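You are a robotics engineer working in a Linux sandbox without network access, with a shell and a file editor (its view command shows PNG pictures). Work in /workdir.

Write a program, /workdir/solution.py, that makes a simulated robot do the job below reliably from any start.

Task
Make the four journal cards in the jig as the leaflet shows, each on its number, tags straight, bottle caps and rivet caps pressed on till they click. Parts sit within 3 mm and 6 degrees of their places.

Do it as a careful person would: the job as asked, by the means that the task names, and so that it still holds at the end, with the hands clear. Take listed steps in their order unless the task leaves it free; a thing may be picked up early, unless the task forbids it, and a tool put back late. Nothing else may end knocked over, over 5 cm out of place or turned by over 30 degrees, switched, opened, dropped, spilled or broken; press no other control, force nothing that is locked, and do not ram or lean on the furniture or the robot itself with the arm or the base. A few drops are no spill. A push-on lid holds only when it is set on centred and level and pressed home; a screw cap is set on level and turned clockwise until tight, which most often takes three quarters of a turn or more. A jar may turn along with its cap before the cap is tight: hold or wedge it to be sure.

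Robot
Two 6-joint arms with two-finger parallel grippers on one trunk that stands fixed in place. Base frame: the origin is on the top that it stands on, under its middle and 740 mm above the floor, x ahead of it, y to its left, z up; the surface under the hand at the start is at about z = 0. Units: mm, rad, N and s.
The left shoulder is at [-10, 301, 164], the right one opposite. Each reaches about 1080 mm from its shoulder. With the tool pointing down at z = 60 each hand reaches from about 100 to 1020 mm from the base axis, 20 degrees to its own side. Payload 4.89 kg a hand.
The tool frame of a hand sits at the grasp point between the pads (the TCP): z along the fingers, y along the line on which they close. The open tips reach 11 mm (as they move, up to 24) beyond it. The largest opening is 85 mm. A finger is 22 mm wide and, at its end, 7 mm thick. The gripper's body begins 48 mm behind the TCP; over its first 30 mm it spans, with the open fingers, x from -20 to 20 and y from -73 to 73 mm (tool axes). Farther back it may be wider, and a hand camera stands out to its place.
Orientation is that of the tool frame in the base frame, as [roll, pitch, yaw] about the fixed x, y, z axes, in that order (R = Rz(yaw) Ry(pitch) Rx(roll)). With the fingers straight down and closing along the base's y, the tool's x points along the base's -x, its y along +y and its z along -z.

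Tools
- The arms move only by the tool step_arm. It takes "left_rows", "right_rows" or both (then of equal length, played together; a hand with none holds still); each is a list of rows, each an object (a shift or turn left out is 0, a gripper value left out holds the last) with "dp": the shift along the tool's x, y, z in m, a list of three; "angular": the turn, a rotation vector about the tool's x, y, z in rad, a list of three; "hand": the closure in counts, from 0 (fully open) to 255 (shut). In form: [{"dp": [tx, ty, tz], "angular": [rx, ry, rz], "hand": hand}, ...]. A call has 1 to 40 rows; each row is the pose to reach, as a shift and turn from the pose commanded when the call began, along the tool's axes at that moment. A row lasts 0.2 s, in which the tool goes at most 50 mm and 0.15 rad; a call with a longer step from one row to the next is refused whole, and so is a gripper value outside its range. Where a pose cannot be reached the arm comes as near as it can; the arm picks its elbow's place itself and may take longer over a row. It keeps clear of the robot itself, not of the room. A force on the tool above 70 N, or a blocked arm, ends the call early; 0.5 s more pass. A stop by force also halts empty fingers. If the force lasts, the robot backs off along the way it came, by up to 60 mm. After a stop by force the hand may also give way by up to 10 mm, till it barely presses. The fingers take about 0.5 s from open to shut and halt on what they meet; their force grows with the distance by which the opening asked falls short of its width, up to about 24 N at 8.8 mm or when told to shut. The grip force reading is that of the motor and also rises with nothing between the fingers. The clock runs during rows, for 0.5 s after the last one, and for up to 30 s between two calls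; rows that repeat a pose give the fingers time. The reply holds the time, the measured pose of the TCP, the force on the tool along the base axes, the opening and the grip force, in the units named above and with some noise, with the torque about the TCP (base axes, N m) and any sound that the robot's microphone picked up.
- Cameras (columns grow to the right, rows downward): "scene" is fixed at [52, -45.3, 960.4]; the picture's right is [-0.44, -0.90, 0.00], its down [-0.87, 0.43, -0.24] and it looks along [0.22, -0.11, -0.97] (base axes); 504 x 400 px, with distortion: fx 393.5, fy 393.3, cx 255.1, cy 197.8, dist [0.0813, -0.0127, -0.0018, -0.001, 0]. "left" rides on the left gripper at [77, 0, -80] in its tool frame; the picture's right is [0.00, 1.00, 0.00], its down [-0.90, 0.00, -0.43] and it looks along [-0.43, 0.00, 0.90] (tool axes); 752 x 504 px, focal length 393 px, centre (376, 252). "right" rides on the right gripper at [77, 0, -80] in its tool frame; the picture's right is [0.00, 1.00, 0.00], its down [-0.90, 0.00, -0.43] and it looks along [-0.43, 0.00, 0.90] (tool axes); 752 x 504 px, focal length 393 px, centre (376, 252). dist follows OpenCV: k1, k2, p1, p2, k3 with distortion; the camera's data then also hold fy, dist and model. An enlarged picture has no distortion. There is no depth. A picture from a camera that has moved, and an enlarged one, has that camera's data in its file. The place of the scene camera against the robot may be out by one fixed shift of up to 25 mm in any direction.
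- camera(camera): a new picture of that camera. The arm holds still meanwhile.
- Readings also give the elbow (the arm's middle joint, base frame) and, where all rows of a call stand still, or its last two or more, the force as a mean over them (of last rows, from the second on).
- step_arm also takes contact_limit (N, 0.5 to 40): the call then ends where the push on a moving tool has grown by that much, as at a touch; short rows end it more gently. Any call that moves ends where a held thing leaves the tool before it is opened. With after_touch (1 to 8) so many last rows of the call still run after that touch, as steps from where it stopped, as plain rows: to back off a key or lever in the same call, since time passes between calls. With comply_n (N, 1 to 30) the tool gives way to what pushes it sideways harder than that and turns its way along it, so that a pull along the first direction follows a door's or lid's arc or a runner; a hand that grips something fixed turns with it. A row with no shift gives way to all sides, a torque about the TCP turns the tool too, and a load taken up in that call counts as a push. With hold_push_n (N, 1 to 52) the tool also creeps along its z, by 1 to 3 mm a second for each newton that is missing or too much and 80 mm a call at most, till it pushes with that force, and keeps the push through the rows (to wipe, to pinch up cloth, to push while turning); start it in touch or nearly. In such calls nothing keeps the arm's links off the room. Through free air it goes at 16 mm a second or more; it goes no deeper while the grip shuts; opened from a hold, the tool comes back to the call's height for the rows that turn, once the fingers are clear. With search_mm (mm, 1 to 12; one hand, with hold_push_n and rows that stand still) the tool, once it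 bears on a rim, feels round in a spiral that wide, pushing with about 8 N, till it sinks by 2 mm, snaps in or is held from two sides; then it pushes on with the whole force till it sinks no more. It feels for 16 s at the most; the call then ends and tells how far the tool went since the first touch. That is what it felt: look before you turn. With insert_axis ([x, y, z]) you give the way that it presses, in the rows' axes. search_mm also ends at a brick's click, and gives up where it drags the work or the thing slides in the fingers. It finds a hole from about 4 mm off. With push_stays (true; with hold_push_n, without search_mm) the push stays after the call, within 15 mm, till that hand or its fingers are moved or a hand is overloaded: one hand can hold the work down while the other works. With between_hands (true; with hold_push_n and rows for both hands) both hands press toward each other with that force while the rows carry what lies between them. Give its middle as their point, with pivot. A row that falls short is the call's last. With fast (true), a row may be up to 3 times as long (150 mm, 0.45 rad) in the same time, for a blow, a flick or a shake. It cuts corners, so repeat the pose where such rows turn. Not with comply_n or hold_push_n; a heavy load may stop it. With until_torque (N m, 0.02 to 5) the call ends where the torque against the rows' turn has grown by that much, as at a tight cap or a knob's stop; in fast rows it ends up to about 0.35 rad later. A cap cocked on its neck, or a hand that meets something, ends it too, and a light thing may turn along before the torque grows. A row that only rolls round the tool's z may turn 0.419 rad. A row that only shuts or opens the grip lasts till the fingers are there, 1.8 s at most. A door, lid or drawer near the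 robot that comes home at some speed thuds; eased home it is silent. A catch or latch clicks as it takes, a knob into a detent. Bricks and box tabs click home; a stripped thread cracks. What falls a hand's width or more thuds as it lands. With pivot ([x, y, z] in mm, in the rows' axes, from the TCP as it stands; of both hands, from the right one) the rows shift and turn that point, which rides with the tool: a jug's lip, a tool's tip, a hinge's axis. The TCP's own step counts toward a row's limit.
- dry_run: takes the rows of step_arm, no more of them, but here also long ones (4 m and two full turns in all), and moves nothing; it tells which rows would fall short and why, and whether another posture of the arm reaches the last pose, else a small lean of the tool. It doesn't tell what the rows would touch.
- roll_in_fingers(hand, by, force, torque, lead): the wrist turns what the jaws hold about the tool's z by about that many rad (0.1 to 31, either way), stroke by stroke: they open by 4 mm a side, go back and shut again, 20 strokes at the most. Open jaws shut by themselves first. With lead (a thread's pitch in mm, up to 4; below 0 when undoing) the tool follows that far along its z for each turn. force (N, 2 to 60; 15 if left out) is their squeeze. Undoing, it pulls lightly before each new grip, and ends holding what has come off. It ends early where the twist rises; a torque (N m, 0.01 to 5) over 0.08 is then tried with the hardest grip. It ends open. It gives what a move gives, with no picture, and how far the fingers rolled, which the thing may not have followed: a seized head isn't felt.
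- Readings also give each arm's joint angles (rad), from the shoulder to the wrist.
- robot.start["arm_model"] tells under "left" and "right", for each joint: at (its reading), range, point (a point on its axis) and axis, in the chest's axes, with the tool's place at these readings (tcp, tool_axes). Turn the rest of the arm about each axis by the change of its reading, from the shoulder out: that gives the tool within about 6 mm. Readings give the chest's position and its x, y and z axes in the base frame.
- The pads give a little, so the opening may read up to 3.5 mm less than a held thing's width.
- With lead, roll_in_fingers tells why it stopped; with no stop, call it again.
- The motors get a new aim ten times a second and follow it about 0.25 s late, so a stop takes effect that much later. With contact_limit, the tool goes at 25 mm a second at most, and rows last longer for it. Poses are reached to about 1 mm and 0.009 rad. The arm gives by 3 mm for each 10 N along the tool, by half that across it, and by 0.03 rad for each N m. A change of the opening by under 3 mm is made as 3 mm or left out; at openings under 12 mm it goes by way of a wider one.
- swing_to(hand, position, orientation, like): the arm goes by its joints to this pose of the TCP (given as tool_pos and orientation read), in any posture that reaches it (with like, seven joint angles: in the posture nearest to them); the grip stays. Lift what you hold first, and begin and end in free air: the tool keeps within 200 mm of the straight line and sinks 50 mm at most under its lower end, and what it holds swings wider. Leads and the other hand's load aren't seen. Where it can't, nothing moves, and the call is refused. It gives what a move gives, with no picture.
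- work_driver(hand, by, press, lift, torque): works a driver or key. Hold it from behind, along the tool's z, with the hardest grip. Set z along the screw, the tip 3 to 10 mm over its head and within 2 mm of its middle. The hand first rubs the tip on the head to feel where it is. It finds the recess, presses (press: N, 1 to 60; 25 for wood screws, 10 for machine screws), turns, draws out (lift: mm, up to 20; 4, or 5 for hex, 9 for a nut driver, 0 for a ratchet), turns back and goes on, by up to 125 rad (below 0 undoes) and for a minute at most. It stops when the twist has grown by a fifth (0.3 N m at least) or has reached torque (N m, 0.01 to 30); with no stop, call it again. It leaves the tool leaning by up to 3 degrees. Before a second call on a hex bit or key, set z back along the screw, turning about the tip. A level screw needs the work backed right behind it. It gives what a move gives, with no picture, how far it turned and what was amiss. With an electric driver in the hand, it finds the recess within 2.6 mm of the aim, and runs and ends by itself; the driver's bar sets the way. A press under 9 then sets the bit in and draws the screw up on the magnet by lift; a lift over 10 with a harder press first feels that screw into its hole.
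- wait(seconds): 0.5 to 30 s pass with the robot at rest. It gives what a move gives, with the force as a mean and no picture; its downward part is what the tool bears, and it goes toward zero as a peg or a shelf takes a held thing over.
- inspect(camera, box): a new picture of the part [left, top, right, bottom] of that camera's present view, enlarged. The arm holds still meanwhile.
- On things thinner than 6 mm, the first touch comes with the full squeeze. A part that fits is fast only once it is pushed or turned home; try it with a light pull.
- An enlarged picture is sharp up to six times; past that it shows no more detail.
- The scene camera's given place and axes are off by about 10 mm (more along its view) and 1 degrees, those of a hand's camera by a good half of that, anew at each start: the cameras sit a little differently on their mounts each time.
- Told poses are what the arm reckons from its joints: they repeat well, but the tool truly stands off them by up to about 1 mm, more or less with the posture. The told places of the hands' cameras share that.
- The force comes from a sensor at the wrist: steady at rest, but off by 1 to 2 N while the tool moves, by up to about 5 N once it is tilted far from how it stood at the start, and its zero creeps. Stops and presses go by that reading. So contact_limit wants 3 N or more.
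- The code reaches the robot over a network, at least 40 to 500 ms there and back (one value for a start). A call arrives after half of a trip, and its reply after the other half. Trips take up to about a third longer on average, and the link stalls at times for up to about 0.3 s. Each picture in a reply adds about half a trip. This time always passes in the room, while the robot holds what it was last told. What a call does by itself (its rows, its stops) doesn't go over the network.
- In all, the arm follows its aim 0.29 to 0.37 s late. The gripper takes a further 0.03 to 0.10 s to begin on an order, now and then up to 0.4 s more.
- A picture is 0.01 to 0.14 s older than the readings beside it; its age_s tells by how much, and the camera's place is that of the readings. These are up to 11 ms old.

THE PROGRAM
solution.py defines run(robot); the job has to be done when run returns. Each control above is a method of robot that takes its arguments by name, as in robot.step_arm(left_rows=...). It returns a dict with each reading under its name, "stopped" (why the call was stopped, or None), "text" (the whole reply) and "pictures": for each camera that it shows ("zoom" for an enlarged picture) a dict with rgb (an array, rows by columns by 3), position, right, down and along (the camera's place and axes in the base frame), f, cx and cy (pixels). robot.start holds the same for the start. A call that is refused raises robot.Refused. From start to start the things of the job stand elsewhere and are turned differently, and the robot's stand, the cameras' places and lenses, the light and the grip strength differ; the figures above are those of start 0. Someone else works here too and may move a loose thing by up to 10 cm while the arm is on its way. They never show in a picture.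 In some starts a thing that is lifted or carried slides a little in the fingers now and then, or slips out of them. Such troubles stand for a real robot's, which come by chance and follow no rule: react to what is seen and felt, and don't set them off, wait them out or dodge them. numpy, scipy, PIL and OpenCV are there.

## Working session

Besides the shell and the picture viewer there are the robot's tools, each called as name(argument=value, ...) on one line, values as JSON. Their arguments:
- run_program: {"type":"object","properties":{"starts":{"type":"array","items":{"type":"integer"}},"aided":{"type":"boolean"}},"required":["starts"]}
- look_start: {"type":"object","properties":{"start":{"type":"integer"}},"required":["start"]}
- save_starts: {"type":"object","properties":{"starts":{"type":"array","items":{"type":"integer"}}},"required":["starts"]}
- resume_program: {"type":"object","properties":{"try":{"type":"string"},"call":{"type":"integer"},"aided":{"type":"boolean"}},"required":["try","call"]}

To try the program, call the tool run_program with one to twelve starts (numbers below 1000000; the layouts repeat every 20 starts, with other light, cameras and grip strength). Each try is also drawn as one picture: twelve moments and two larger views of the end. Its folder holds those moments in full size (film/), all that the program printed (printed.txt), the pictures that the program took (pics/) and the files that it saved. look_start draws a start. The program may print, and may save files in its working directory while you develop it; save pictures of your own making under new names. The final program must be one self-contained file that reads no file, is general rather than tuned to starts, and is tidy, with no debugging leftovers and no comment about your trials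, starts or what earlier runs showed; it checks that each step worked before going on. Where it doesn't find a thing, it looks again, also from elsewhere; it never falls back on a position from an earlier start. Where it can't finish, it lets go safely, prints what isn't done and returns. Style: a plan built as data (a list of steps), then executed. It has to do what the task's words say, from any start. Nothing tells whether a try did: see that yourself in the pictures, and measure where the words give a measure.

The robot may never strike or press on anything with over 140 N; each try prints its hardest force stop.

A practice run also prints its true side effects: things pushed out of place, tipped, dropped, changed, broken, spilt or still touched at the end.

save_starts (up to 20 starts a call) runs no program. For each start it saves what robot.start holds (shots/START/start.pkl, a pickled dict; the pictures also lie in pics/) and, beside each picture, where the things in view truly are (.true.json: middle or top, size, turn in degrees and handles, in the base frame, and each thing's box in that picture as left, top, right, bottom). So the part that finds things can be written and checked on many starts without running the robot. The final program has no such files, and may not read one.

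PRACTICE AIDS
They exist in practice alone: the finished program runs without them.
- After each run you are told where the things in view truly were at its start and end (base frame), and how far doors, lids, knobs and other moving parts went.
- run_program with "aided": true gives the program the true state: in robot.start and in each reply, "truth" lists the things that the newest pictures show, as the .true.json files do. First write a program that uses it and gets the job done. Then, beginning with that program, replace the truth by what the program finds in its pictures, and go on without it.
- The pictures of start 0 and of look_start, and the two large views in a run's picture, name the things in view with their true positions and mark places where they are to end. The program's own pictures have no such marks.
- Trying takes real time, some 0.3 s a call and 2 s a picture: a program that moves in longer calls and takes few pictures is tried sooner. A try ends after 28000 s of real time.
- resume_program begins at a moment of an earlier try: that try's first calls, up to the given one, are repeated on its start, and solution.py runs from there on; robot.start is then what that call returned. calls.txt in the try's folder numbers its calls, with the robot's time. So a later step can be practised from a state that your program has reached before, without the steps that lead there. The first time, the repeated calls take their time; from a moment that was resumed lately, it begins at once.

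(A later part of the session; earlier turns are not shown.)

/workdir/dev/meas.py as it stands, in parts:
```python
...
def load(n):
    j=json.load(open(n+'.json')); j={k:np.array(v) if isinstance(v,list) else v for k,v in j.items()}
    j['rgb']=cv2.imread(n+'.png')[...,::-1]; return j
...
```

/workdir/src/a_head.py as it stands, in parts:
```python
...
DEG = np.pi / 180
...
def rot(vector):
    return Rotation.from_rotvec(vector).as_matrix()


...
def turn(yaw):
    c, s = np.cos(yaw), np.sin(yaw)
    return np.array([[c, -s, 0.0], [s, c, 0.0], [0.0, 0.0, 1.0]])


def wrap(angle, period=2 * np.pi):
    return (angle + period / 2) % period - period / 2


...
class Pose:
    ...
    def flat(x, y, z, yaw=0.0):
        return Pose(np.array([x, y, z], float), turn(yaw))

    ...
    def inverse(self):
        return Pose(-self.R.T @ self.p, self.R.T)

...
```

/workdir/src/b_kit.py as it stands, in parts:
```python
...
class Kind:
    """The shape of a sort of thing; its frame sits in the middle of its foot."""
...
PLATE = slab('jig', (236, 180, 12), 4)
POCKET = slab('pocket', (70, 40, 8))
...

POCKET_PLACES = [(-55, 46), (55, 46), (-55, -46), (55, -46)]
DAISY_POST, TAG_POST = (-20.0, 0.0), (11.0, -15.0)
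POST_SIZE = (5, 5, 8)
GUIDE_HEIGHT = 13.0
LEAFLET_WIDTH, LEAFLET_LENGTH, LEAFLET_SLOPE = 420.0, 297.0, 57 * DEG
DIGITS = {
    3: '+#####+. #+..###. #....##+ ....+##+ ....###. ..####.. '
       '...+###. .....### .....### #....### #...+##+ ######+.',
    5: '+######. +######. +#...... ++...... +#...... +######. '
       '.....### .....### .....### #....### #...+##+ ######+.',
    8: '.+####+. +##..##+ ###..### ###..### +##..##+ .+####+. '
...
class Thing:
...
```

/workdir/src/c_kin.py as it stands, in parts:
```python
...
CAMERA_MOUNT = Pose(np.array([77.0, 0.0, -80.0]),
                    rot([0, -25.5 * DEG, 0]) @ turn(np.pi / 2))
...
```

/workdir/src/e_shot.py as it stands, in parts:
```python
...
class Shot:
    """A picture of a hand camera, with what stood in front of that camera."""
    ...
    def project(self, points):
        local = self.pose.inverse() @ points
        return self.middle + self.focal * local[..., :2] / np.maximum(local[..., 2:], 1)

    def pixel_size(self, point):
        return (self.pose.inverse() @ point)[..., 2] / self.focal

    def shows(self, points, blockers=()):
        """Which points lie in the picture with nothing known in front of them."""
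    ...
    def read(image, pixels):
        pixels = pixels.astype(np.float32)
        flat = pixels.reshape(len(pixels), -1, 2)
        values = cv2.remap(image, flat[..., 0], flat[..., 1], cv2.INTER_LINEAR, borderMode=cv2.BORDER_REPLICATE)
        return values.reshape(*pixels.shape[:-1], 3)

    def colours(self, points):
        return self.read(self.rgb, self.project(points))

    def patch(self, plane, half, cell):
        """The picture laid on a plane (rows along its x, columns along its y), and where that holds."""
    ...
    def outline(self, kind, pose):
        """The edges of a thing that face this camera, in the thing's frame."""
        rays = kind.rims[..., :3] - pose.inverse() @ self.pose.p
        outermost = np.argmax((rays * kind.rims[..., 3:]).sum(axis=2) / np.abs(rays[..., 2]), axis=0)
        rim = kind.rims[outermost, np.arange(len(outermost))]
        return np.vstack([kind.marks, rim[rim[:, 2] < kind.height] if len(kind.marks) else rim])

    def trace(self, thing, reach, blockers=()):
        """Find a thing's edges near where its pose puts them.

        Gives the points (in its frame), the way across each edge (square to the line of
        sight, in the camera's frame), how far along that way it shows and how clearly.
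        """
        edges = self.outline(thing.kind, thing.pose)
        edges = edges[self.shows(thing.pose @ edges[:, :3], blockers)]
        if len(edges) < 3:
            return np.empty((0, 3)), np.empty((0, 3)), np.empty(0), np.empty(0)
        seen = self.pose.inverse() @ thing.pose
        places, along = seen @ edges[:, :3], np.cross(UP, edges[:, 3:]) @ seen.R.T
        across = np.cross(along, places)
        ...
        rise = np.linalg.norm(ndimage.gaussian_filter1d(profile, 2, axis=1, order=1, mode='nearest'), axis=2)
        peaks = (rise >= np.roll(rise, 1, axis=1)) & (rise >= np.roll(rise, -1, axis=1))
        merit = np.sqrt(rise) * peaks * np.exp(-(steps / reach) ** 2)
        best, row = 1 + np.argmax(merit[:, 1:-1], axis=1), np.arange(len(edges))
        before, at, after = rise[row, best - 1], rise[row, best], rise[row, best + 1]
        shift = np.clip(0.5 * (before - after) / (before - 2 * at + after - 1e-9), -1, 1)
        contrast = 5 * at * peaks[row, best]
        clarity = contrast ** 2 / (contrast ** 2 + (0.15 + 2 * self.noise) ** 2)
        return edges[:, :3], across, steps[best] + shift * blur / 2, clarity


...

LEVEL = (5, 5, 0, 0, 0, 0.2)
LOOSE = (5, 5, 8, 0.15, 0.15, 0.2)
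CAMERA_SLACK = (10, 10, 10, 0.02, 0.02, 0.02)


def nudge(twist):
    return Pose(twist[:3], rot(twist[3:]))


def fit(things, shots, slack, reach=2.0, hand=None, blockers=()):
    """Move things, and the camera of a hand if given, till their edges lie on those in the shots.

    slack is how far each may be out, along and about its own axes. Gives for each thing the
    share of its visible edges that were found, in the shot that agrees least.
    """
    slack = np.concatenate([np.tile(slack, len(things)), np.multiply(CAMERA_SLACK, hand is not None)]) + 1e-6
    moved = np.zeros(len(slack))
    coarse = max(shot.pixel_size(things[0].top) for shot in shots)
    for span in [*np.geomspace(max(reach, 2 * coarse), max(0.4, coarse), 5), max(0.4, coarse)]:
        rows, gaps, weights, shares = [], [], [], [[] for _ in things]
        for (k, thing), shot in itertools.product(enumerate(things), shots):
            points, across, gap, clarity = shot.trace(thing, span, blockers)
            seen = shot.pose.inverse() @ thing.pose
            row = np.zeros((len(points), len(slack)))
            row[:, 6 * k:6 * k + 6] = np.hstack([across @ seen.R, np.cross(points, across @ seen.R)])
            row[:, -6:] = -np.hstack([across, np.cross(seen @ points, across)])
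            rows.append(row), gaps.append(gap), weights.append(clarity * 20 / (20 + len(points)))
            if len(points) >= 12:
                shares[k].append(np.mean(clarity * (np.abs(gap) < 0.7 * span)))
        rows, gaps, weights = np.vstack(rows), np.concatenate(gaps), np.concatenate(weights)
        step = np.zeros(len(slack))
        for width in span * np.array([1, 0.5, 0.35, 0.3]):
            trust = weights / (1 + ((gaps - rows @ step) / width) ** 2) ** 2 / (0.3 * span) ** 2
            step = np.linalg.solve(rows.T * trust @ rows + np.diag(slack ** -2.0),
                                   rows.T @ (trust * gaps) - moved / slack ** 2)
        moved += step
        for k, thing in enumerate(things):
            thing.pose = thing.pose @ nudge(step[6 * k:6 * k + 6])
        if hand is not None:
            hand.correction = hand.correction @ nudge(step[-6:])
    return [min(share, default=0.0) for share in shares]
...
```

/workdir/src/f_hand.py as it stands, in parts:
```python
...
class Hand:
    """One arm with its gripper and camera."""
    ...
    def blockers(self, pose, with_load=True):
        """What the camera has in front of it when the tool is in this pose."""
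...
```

View /workdir/tmp/a.png

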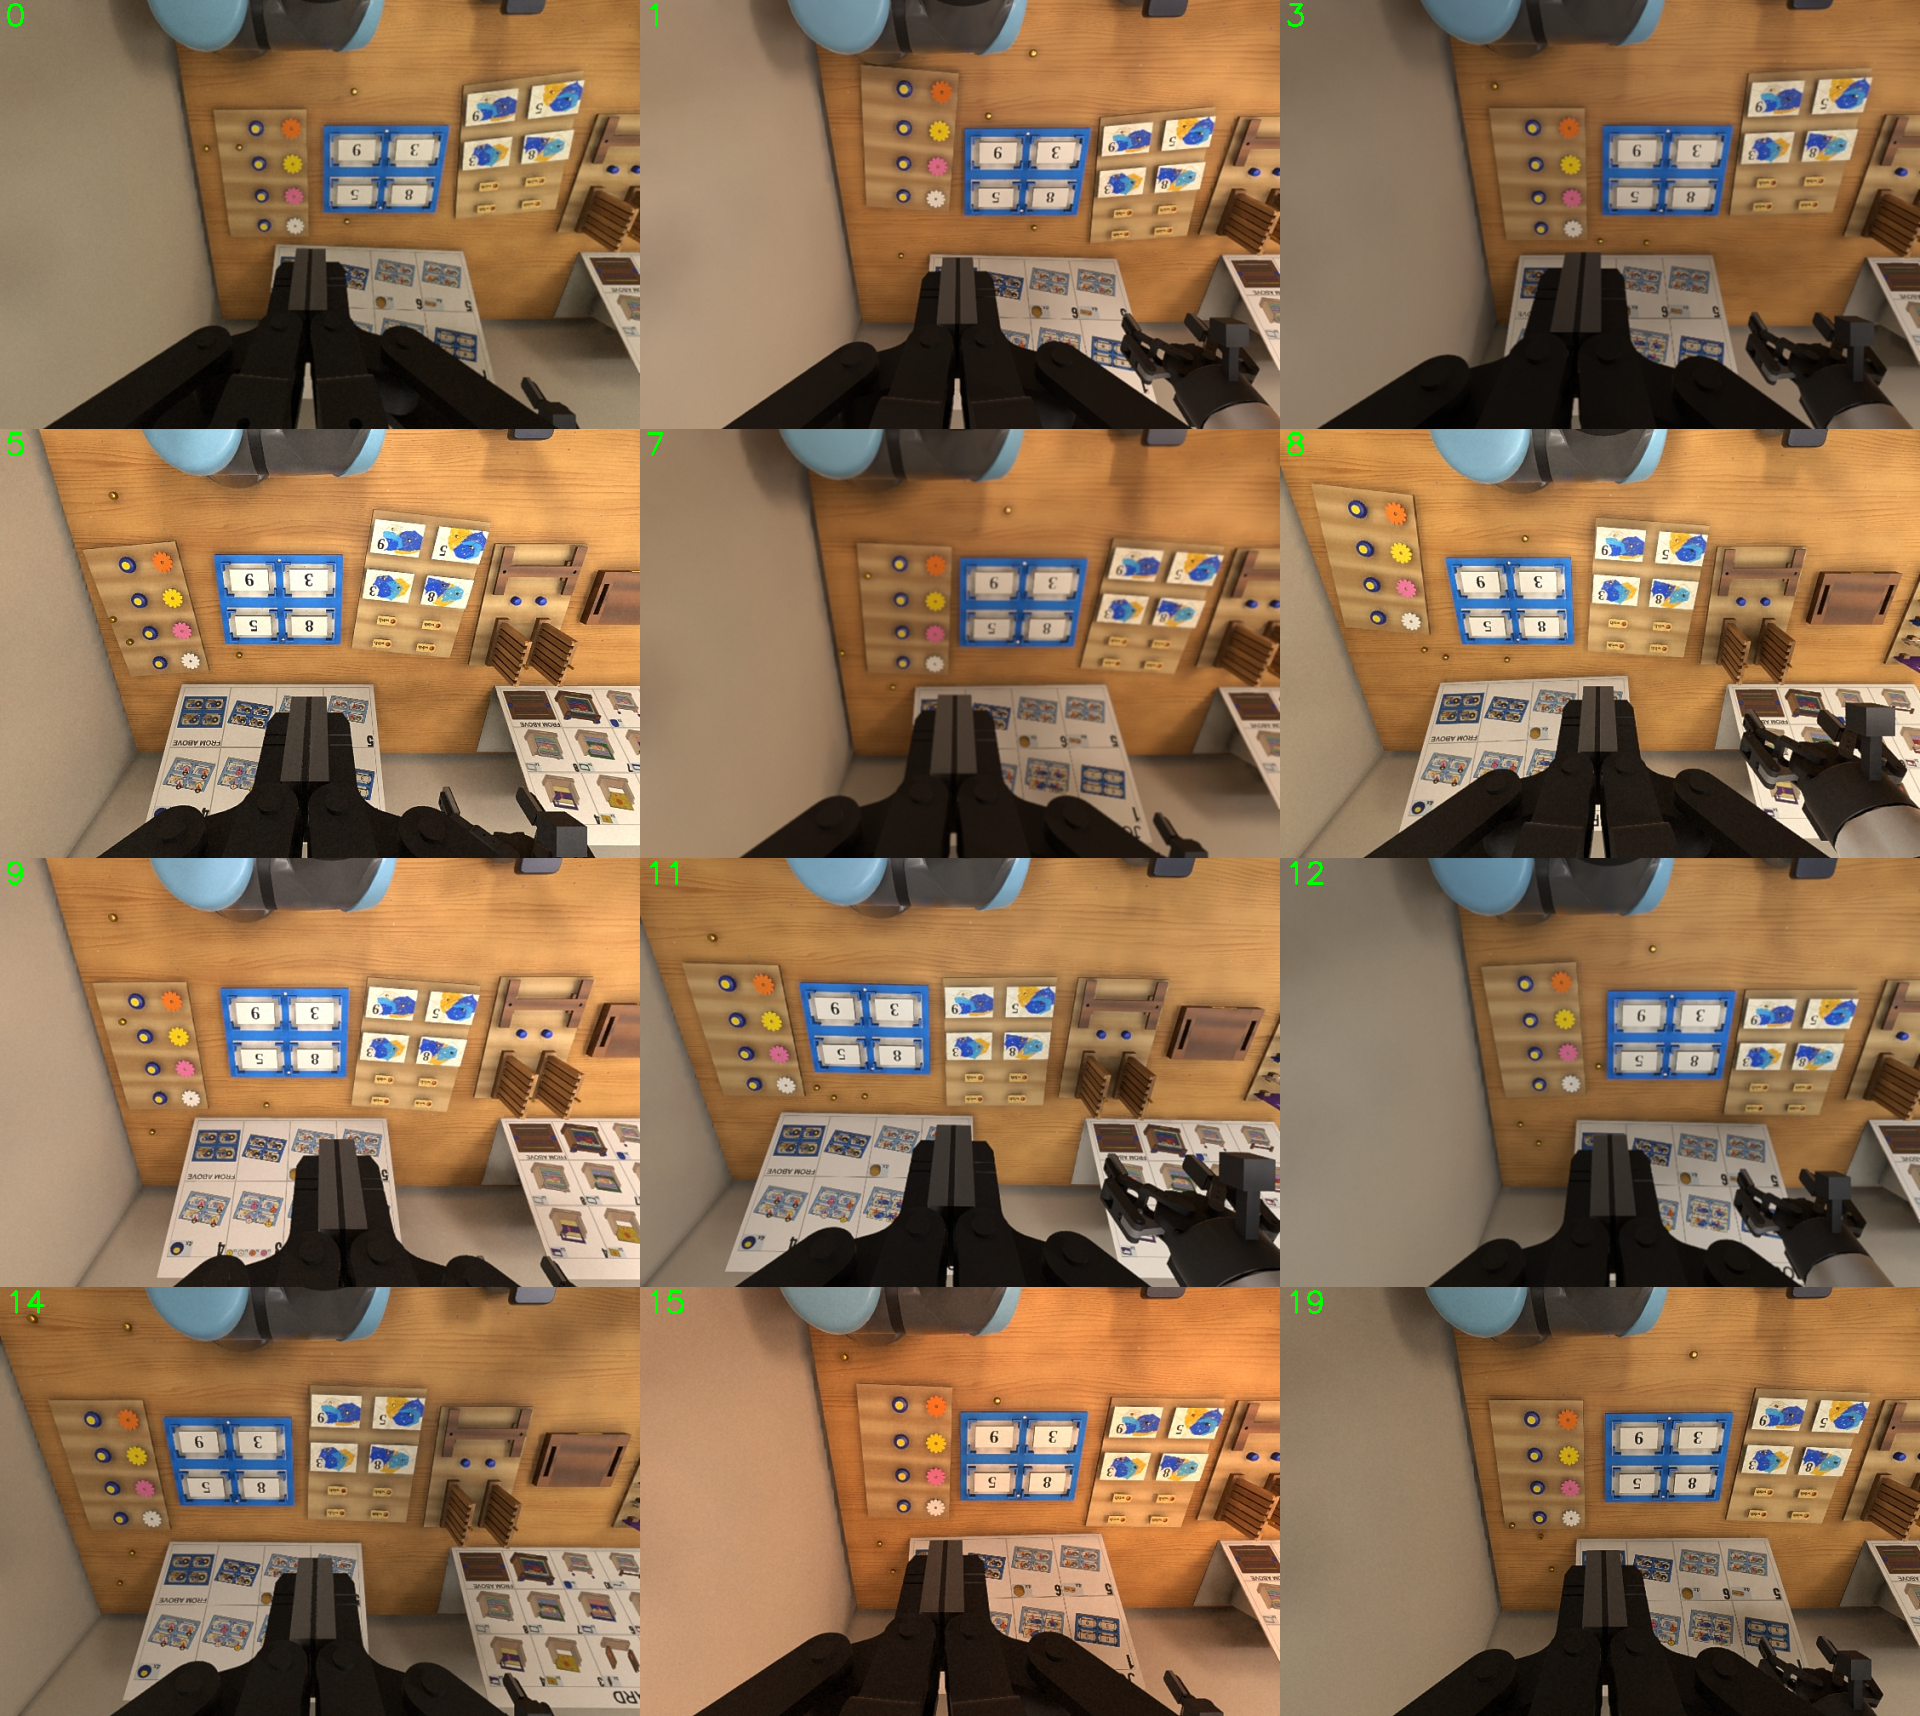

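```bash
cd /workdir; python3 - <<'E'
p='src/e_shot.py'; s=open(p).read()
a=s.index('LEVEL = (5')
s=s[:a]+'''LEVEL = (5, 5, 0, 0, 0, 0.2)
UPRIGHT = (5, 5, 8, 0, 0, 0.2)
LOOSE = (5, 5, 8, 0.15, 0.15, 0.2)


def nudge(twist):
    return Pose(twist[:3], rot(twist[3:]))


def fit(thing, shots, slack, reach=2.0, blockers=()):
    """Move a thing till its edges lie on those in the shots; gives the share of them that was found.

    slack is how far the thing may be out, along and about its own axes.
    """
    stiffness, moved = (np.array(slack) + 1e-6) ** -2, np.zeros(6)
    finest = max(0.4, *(shot.pixel_size(thing.top) for shot in shots))
    for span in [*np.geomspace(max(reach, 2 * finest), finest, 5), finest]:
        rows, gaps, weights, shares = [], [], [], []
        for shot in shots:
            points, across, gap, clarity = shot.trace(thing, span, blockers)
            rows.append(np.hstack([across, np.cross(points, across)]))
            gaps.append(gap)
            weights.append(clarity * 20 / (20 + len(gap)))
            shares.append(np.sum(clarity * (np.abs(gap) < 0.7 * span)) / max(len(gap), 24))
        rows, gaps, weights = np.vstack(rows), np.concatenate(gaps), np.concatenate(weights)
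        step = np.zeros(6)
        for width in span * np.array([1, 0.6, 0.45, 0.4]):
            trust = weights / (1 + ((gaps - rows @ step) / width) ** 2) ** 2 / (0.3 * span) ** 2
            step = np.linalg.solve(rows.T * trust @ rows + np.diag(stiffness),
                                   rows.T @ (trust * gaps) - moved * stiffness)
        moved += step
        thing.pose = thing.pose @ nudge(step)
    return min(shares)


def read_digit(shot, plane, half):
    """The digit printed round a plane's origin, and how well it matches."""
    x, y = np.meshgrid((np.arange(32) - 15.5) / 16 * half[0], (23.5 - np.arange(48)) / 24 * half[1])
    matches = []
    for dx, dy in itertools.product((-0.7, 0, 0.7), repeat=2):
        light = shot.colours(plane @ np.dstack([x + dx, y + dy, 0 * x])).max(axis=2)
        ink = -np.minimum(light, np.percentile(light, 60)).reshape(12, 4, 8, 4).mean(axis=(1, 3)).ravel()
        ink = (ink - ink.mean()) / (ink.std() + 1)
        for digit, drawing in DIGITS.items():
            model = np.array(['.+#'.index(c) for c in drawing.replace(' ', '')])
            matches.append((np.mean(ink * (model - model.mean())) / model.std(), digit))
    return max(matches)[::-1]


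def read_number(shot, thing, place, half):
    """Label a thing by its digit and turn its frame so that the digit is upright; gives the match."""
    readings = [(read_digit(shot, pose @ Pose.flat(*place, thing.kind.height), half), pose)
                for pose in (thing.pose, thing.pose @ Pose.flat(0, 0, 0, np.pi))]
    (thing.label, match), thing.pose = max(
        readings, key=lambda reading: reading[0][1] + 0.1 * np.cos(reading[1].yaw + np.pi / 2))
    return match


def find_jig(shot):
    """The rough pose of the blue plate in a wide picture, or None."""
    plane, half, cell = Pose.flat(400, 0, PLATE.height), np.array([400, 900]), 3
    image, free = shot.patch(plane, half, cell)
    blue = ndimage.binary_closing(free & (image[..., 2] > 1.3 * image[..., 0] + 10))
    labels, count = ndimage.label(blue)
    for label in 1 + np.argsort(-np.bincount(labels.ravel())[1:])[:3]:
        middle, size, angle = cv2.minAreaRect(np.argwhere(labels == label).astype(np.float32))
        if np.allclose(sorted(size, reverse=True), np.divide(PLATE.size[:2], cell), rtol=0.13):
            yaw = angle * DEG + (size[0] < size[1]) * np.pi / 2
            place = (np.array(middle) - (np.array(blue.shape) - 1) / 2) * cell
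            return plane @ Pose.flat(*place, 0, wrap(yaw + np.pi / 2, np.pi) - np.pi / 2)
    return None


def find_border(shot, guess, reach, length, ends):
    """Where the wood of the table meets something paler, near a guess whose x points at that thing.

    With ends, wood is to show again past both ends of the border. Gives its pose and contrast.
    """
    cell, band = 2, 5
    template = np.ones((2 * band, round(length / cell) + 6 * band * ends), np.float32)
    template[band:, 3 * band * ends:template.shape[1] - 3 * band * ends] = -1
    half = np.add(reach, np.multiply(template.shape, cell / 2))
    best = (0, guess)
    for turns in (np.arange(-12, 13, 2), np.arange(-1.5, 2, 0.5)):
        for plane in [Pose(guess.p, best[1].R @ turn(angle * DEG)) for angle in turns]:
            image, free = shot.patch(plane, half, cell)
            wood = (image[..., 0] - image[..., 2]) / (image[..., 0] + image[..., 2] + 10)
            wood = (np.clip(wood - (np.percentile(wood[free], 85) - 0.2), -0.15, 0.15) * free if free.any() else 0 * wood)
            score = cv2.matchTemplate(wood.astype(np.float32), template, cv2.TM_CCORR) / template.size / 0.15
            peak = np.unravel_index(score.argmax(), score.shape)
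            if score[peak] > best[0]:
                best = (score[peak], plane @ Pose.flat(*(peak - (np.array(score.shape) - 1) / 2) * cell, 0))
    return best[::-1]
'''
s=s.replace('''        Gives the points (in its frame), the way across each edge (square to the line of
        sight, in the camera's frame), how far along that way it shows and how clearly.''','''        Gives the points and the way across the edge at each (square to the line of sight),
        both in the thing's frame, how far along that way the edge shows, and how clearly.''')
s=s.replace("return edges[:, :3], across, steps[best]","return edges[:, :3], across @ seen.R, steps[best]")
open(p,'w').write(s)
p='src/b_kit.py'; s=open(p).read()
s=s.replace('''POCKET_PLACES = [(-55, 46), (55, 46), (-55, -46), (55, -46)]
''','''POCKET_PLACES = [(-55, 46), (55, 46), (-55, -46), (55, -46)]
POCKETS = Kind('pockets', (180, 132, 8), np.vstack([POCKET.marks + [x, y, 0, 0, 0, 0] for x, y in POCKET_PLACES]),
               np.hstack([POCKET.rims + [x, y, 0, 0, 0, 0] for x, y in POCKET_PLACES]), np.pi)
''')
open(p,'w').write(s)
E
cat > dev/off.py <<'E'
import glob, json, pickle, sys, time
exec(''.join(open(f).read() for f in sorted(glob.glob('/workdir/src/*.py'))))
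np.set_printoptions(precision=2, suppress=True, linewidth=200)
class FakeRobot:
    def __init__(s, k=0): s.start = pickle.load(open(f'/workdir/shots/{k%40}/start.pkl', 'rb'))
def loadshot(name, gap=85, hand=None, correction=None):
    name = name.replace('.png', '')
    j = json.load(open(name+'.json')); j['rgb'] = cv2.imread(name+'.png')[..., ::-1]
    hand = hand or Hand(FakeRobot(), 'left'); hand.gap = gap
    if correction is not None: hand.correction = correction
    s = Shot(j, hand, []); s.blockers = hand.blockers(s.told @ CAMERA_MOUNT.inverse()); return s
def canvas(shot, k=1, gamma=1.0):
    im = (255*(shot.rgb[..., ::-1]/255)**gamma).astype(np.uint8)
    return cv2.resize(im, None, fx=k, fy=k, interpolation=cv2.INTER_CUBIC)
def dots(im, shot, P, col=(0, 255, 0), k=1, r=1):
    for u, v in (shot.project(np.reshape(P, (-1, 3)))+.5)*k-.5: cv2.circle(im, (int(round(u)), int(round(v))), r, col, -1)
def draw(im, shot, thing, col=(0, 255, 0), k=1, r=0):
    P = thing.pose @ shot.outline(thing.kind, thing.pose)[:, :3]; ok = shot.shows(P)
    dots(im, shot, P[ok], col, k, r); dots(im, shot, P[~ok], (0, 0, 255), k, r)
def sheet(ims, cols, out='/workdir/tmp/a.png', w=None):
    if w: ims = [cv2.resize(i, (w, w*i.shape[0]//i.shape[1]), interpolation=cv2.INTER_AREA) for i in ims]
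    while len(ims) % cols: ims.append(ims[0]*0)
    cv2.imwrite(out, np.vstack([np.hstack(ims[i:i+cols]) for i in range(0, len(ims), cols)]))
E
cat > dev/t_room.py <<'E'
exec(open('dev/off.py').read())
ims=[]
for i in (0,1,3,5,7,8,9,11,12,14,15,19):
    t=time.time()
    s=loadshot(sorted(glob.glob(f'runs/013_start{i}/pics/*_zoom.png'))[0],0)
    im=canvas(s); jig=find_jig(s)
    wall,c1=find_border(s,Pose.flat(400,jig.p[1]-420,0,-np.pi/2),(220,0),500,False)
    leaf,c2=find_border(s,Pose.flat(jig.p[0]+200,jig.p[1],0,0),(100,150),420,True)
    print(i,jig.p,round(jig.yaw/DEG,1),'wall',wall.p,round(wall.yaw/DEG,1),round(c1,2),'leaf',leaf.p,round(leaf.yaw/DEG,1),round(c2,2),round(time.time()-t,1))
    draw(im,s,Thing(POCKETS,jig))
    dots(im,s,wall@np.array([[0,y,0] for y in range(-300,300,10)]))
    dots(im,s,leaf@np.array([[0,y,0] for y in range(-210,211,10)]+[[t*np.cos(LEAFLET_SLOPE),y,t*np.sin(LEAFLET_SLOPE)] for y in (-210,210) for t in range(0,298,9)]))
    u,v=np.meshgrid(np.arange(0,752,6),np.arange(0,504,6)); P=s.pose@np.dstack([(u-376)/s.focal*400,(v-252)/s.focal*400,400+0*u]); dots(im,s,P[~s.shows(P)],(0,0,255),r=0)
    ims.append(im)
sheet(ims[:9],3,w=660)
E
python3 dev/t_room.py
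```

```text
0 [ 329.5 -163.5   12. ] -90.0 wall [ 399.  -532.5    0. ] -90.0 0.72 leaf [ 507.95 -175.57    0.  ] -2.5 0.74 0.5
1 [ 335.5 -162.    12. ] -90.0 wall [ 399. -535.    0.] -90.0 0.73 leaf [ 533.23 -140.91    0.  ] -2.0 0.5 0.5
3 [ 332.5 -159.    12. ] -90.0 wall [ 399. -542.    0.] -90.0 0.69 leaf [ 528.35 -256.04    0.  ] 0.5 0.49 0.4
5 [ 331. -363.   12.] -90.0 wall [ 399. -744.    0.] -90.0 0.75 leaf [ 526.22 -388.04    0.  ] 0.5 0.54 0.5
7 [ 338.5 -165.    12. ] -90.0 wall [ 399.34 -545.99    0.  ] -90.5 0.68 leaf [ 531.5 -162.     0. ] 0.0 0.49 0.5
8 [ 334.  -457.5   12. ] -90.0 wall [ 398.55 -826.51    0.  ] -89.5 0.77 leaf [ 513.75 -437.7     0.  ] 3.5 0.71 0.5
9 [ 340.  -352.5   12. ] -90.0 wall [ 399.  -733.5    0. ] -90.0 0.75 leaf [ 539.06 -359.51    0.  ] 0.5 0.5 0.5
11 [ 332.31 -465.09   12.  ] -91.2 wall [ 402.02 -846.13    0.  ] -91.5 0.79 leaf [ 527.99 -592.02    0.  ] -1.5 0.62 0.4
12 [ 343.  -151.5   12. ] -90.0 wall [ 399.  -530.5    0. ] -90.0 0.73 leaf [ 549.18 -106.65    0.  ] -1.5 0.53 0.5
14 [ 337. -459.   12.] -90.0 wall [ 401. -836.    0.] -90.0 0.79 leaf [ 524. -414.    0.] 0.0 0.54 0.5
15 [ 329.5 -166.5   12. ] -90.0 wall [ 399.  -543.5    0. ] -90.0 0.66 leaf [ 510.5 -175.5    0. ] 0.0 0.68 0.5
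19 [ 334. -159.   12.] -90.0 wall [ 399. -538.    0.] -90.0 0.71 leaf [ 516.44 -117.36    0.  ] -2.0 0.6 0.5
```

View /workdir/tmp/a.png

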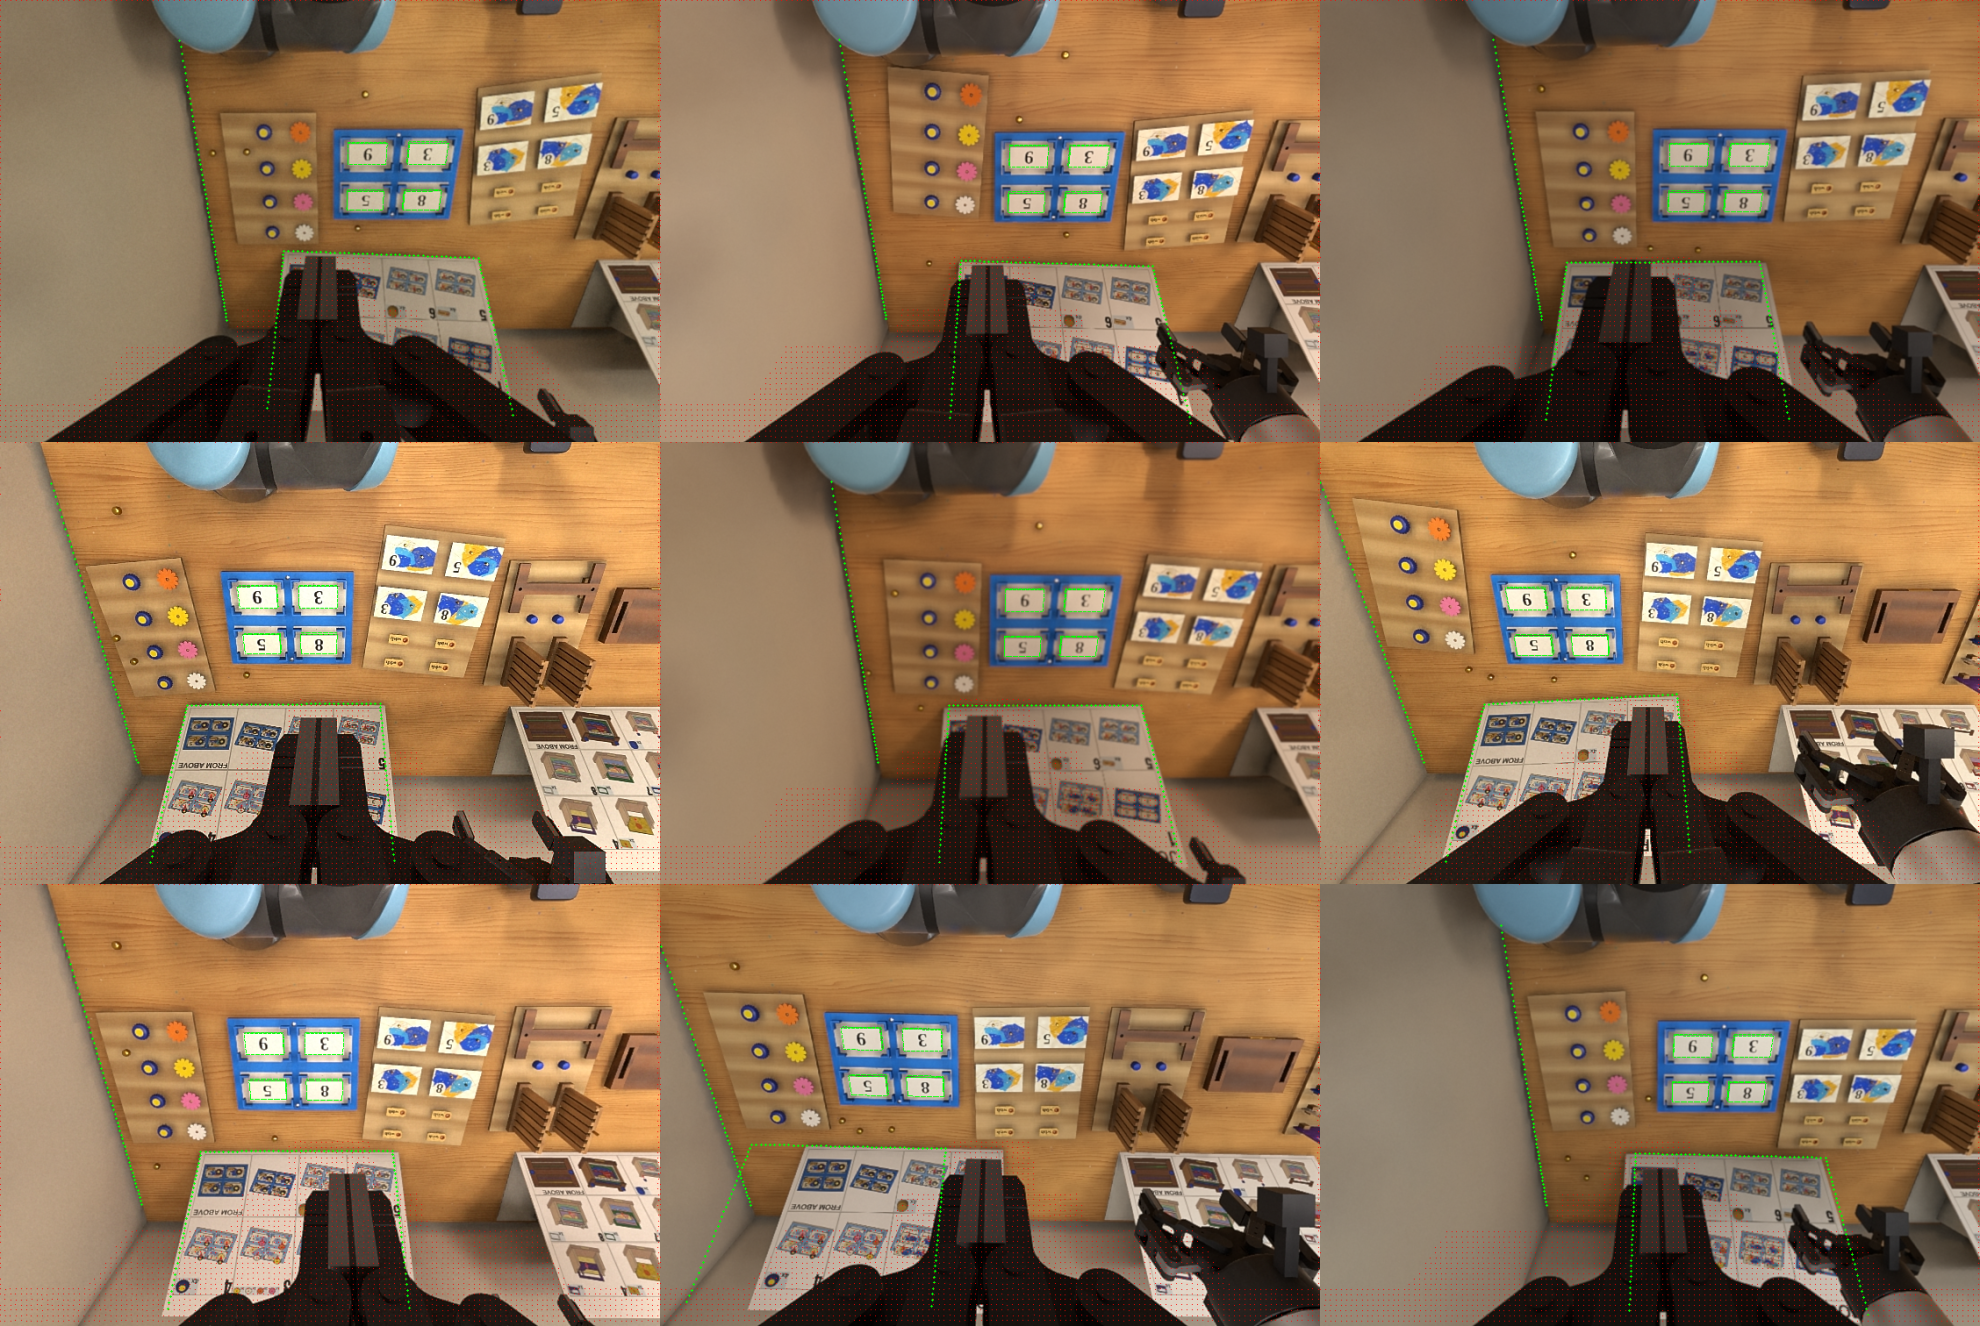

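```bash
cd /workdir; ls; wc -l src/*.py dev/*.py; cat src/a_head.py src/b_kit.py
```

```text
dev
pics
runs
shots
solution.py
src
start0
tmp
   86 src/a_head.py
  108 src/b_kit.py
  106 src/c_kin.py
   49 src/d_room.py
  228 src/e_shot.py
  186 src/f_hand.py
   51 dev/base.py
   74 dev/cal1.py
   23 dev/e1.py
   22 dev/e2.py
   38 dev/e3.py
   23 dev/e4.py
   56 dev/e5.py
   25 dev/e6.py
   19 dev/e7.py
   13 dev/e8.py
   16 dev/e9.py
   19 dev/kin.py
   31 dev/meas.py
   11 dev/mont.py
   23 dev/off.py
   12 dev/t_kin.py
   15 dev/t_room.py
 1234 total
"""Assemble four journal cards in their jig with a two-armed robot.

Lengths are in mm, angles in rad, forces in N; places are in the base frame.
"""
import itertools
from dataclasses import dataclass, field

import cv2
import numpy as np
from scipy import ndimage, optimize
from scipy.spatial.distance import cdist
from scipy.spatial.transform import Rotation

UP = np.array([0.0, 0.0, 1.0])
DEG = np.pi / 180


class Trouble(Exception):
    """A step did not go as planned."""


class Dropped(Trouble):
    """A carried part has left the fingers."""


# ---------------------------------------------------------------- geometry

def rot(vector):
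    return Rotation.from_rotvec(vector).as_matrix()


def rotvec(matrix):
    return Rotation.from_matrix(matrix).as_rotvec()


def turn(yaw):
    c, s = np.cos(yaw), np.sin(yaw)
    return np.array([[c, -s, 0.0], [s, c, 0.0], [0.0, 0.0, 1.0]])


def wrap(angle, period=2 * np.pi):
    return (angle + period / 2) % period - period / 2


def at_height(point, z):
    return np.array([point[0], point[1], z], float)


def pointing(yaw, lean=0.0):
    """Tool axes for fingers down, the camera behind the heading yaw, leaning ahead."""
    return turn(yaw) @ rot([0, -lean, 0]) @ np.diag([-1.0, 1.0, -1.0])


@dataclass
class Pose:
    p: np.ndarray
    R: np.ndarray = field(default_factory=lambda: np.eye(3))

    @staticmethod
    def flat(x, y, z, yaw=0.0):
        return Pose(np.array([x, y, z], float), turn(yaw))

    @property
    def yaw(self):
        return np.arctan2(self.R[1, 0], self.R[0, 0])

    def __matmul__(self, other):
        if isinstance(other, Pose):
            return Pose(self.p + self.R @ other.p, self.R @ other.R)
        return np.asarray(other, float) @ self.R.T + self.p

    def inverse(self):
        return Pose(-self.R.T @ self.p, self.R.T)

    def shifted(self, by):
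        return Pose(self.p + by, self.R)

    def toward(self, other, share):
        return Pose(self.p + share * (other.p - self.p),
                    self.R @ rot(share * rotvec(self.R.T @ other.R)))

    def apart(self, other):
        """Distance and angle to another pose."""
        return np.linalg.norm(other.p - self.p), np.linalg.norm(rotvec(self.R.T @ other.R))




# ---------------------------------------------------------------- the kit

def ring(radius, z, x=0.0, count=48):
    """Edge points (place, outward normal) round a level circle."""
    angles = np.arange(count) * 2 * np.pi / count
    out = np.stack([np.cos(angles), np.sin(angles), 0 * angles], axis=1)
    return np.hstack([radius * out + [x, 0, z], out])


def loop(corners, z, step):
    """Edge points along a level polygon whose corners run anticlockwise."""
    points = []
    corners = np.array(corners, float)
    for one, two in zip(corners, np.roll(corners, -1, axis=0)):
        length = np.linalg.norm(two - one)
        count = max(1, round(length / step))
        along = (two - one) / length
        points += [[*(one + (k + 0.5) / count * (two - one)), z, along[1], -along[0], 0] for k in range(count)]
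    return np.array(points)


def petals(z):
    """Edge points round a daisy's twelve petals."""
    t = np.linspace(-80, 80, 11) * DEG
    place = np.stack([14.2 + 4.8 * np.cos(t), 3.33 * np.sin(t), z + 0 * t], axis=1)
    out = np.stack([np.cos(t) / 4.8, np.sin(t) / 3.33, 0 * t], axis=1)
    out /= np.linalg.norm(out, axis=1, keepdims=True)
    return np.vstack([np.hstack([place @ turn(a).T, out @ turn(a).T]) for a in np.arange(12) * 30 * DEG])


@dataclass(eq=False)
class Kind:
    """The shape of a sort of thing; its frame sits in the middle of its foot."""
    name: str
    size: tuple
    marks: np.ndarray       # edges on its top
    rims: np.ndarray        # stacked outlines, of which the outermost one shows
    period: float           # the turn after which its edges look the same; 0 if round
    round: bool = False

    @property
    def radius(self):
        return self.size[0] / 2 if self.round else np.hypot(*self.size[:2]) / 2

    @property
    def height(self):
        return self.size[2]


def slab(name, size, step=2.0, corners=None, marks=(), period=np.pi):
    x, y, z = size[0] / 2, size[1] / 2, size[2]
    corners = corners or [(x, y), (-x, y), (-x, -y), (x, -y)]
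    top = loop(corners, z, step)
    return Kind(name, size, np.vstack([top, *marks]), np.array([top, loop(corners, 0, step)]), period)


def lathed(name, size, profile, marks):
    return Kind(name, size, marks, np.array([ring(r, z) for r, z in profile]), 0, True)


TAG_HOLE = -12.0
PLATE = slab('jig', (236, 180, 12), 4)
POCKET = slab('pocket', (70, 40, 8))
REST = slab('card rest', (208, 270, 9), 4)
BOARD = slab('daisy board', (160, 272, 9), 4)
CARD = slab('card', (88, 56, 3))
TAG = slab('tag', (38, 18, 3), 1, [(19, 9), (-15, 9), (-19, 5), (-19, -5), (-15, -9), (19, -9)],
           [ring(5, 3, TAG_HOLE, 24), ring(3, 3, TAG_HOLE, 16)], 2 * np.pi)
DAISY = Kind('daisy', (38, 38, 3), np.vstack([petals(3), ring(3, 3, count=16)]),
             np.array([petals(3), petals(0)]), 30 * DEG, True)
CAP = lathed('bottle cap', (29, 29, 8), [(14.2, 0), (12.8, 5.5), (12, 7), (10.5, 8)], ring(6.8, 8))
RIVET = lathed('rivet cap', (13, 13, 10), [(6.5, 0), (6.5, 6.5), (6, 8), (5, 9.2), (3, 10)], np.empty((0, 6)))

POCKET_PLACES = [(-55, 46), (55, 46), (-55, -46), (55, -46)]
POCKETS = Kind('pockets', (180, 132, 8), np.vstack([POCKET.marks + [x, y, 0, 0, 0, 0] for x, y in POCKET_PLACES]),
               np.hstack([POCKET.rims + [x, y, 0, 0, 0, 0] for x, y in POCKET_PLACES]), np.pi)
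DAISY_POST, TAG_POST = (-20.0, 0.0), (11.0, -15.0)
POST_SIZE = (5, 5, 8)
GUIDE_HEIGHT = 13.0
LEAFLET_WIDTH, LEAFLET_LENGTH, LEAFLET_SLOPE = 420.0, 297.0, 57 * DEG

DIGITS = {
    3: '+#####+. #+..###. #....##+ ....+##+ ....###. ..####.. '
       '...+###. .....### .....### #....### #...+##+ ######+.',
    5: '+######. +######. +#...... ++...... +#...... +######. '
       '.....### .....### .....### #....### #...+##+ ######+.',
    8: '.+####+. +##..##+ ###..### ###..### +##..##+ .+####+. '
       '+##..##. ###..### ##+..+## ##+..### ###..### .#####+.',
    9: '.+####.. +##..##. ###..### ###..### ###..### ###..### '
       '.####### .....### .....### ++...##+ ++..+##. +####+..'}
DAISY_COLOURS = {'white': (1.0, 1.0, 1.0), 'yellow': (1.0, 0.85, 0.15),
                 'orange': (1.0, 0.47, 0.12), 'pink': (1.0, 0.48, 0.65)}


@dataclass(eq=False)
class Thing:
    kind: Kind
    pose: Pose
    label: object = None    # a card's or pocket's number, a daisy's colour

    def __str__(self):
        return self.kind.name if self.label is None else f'{self.kind.name} {self.label}'

    @property
    def top(self):
        return self.pose @ [0, 0, self.kind.height]
```

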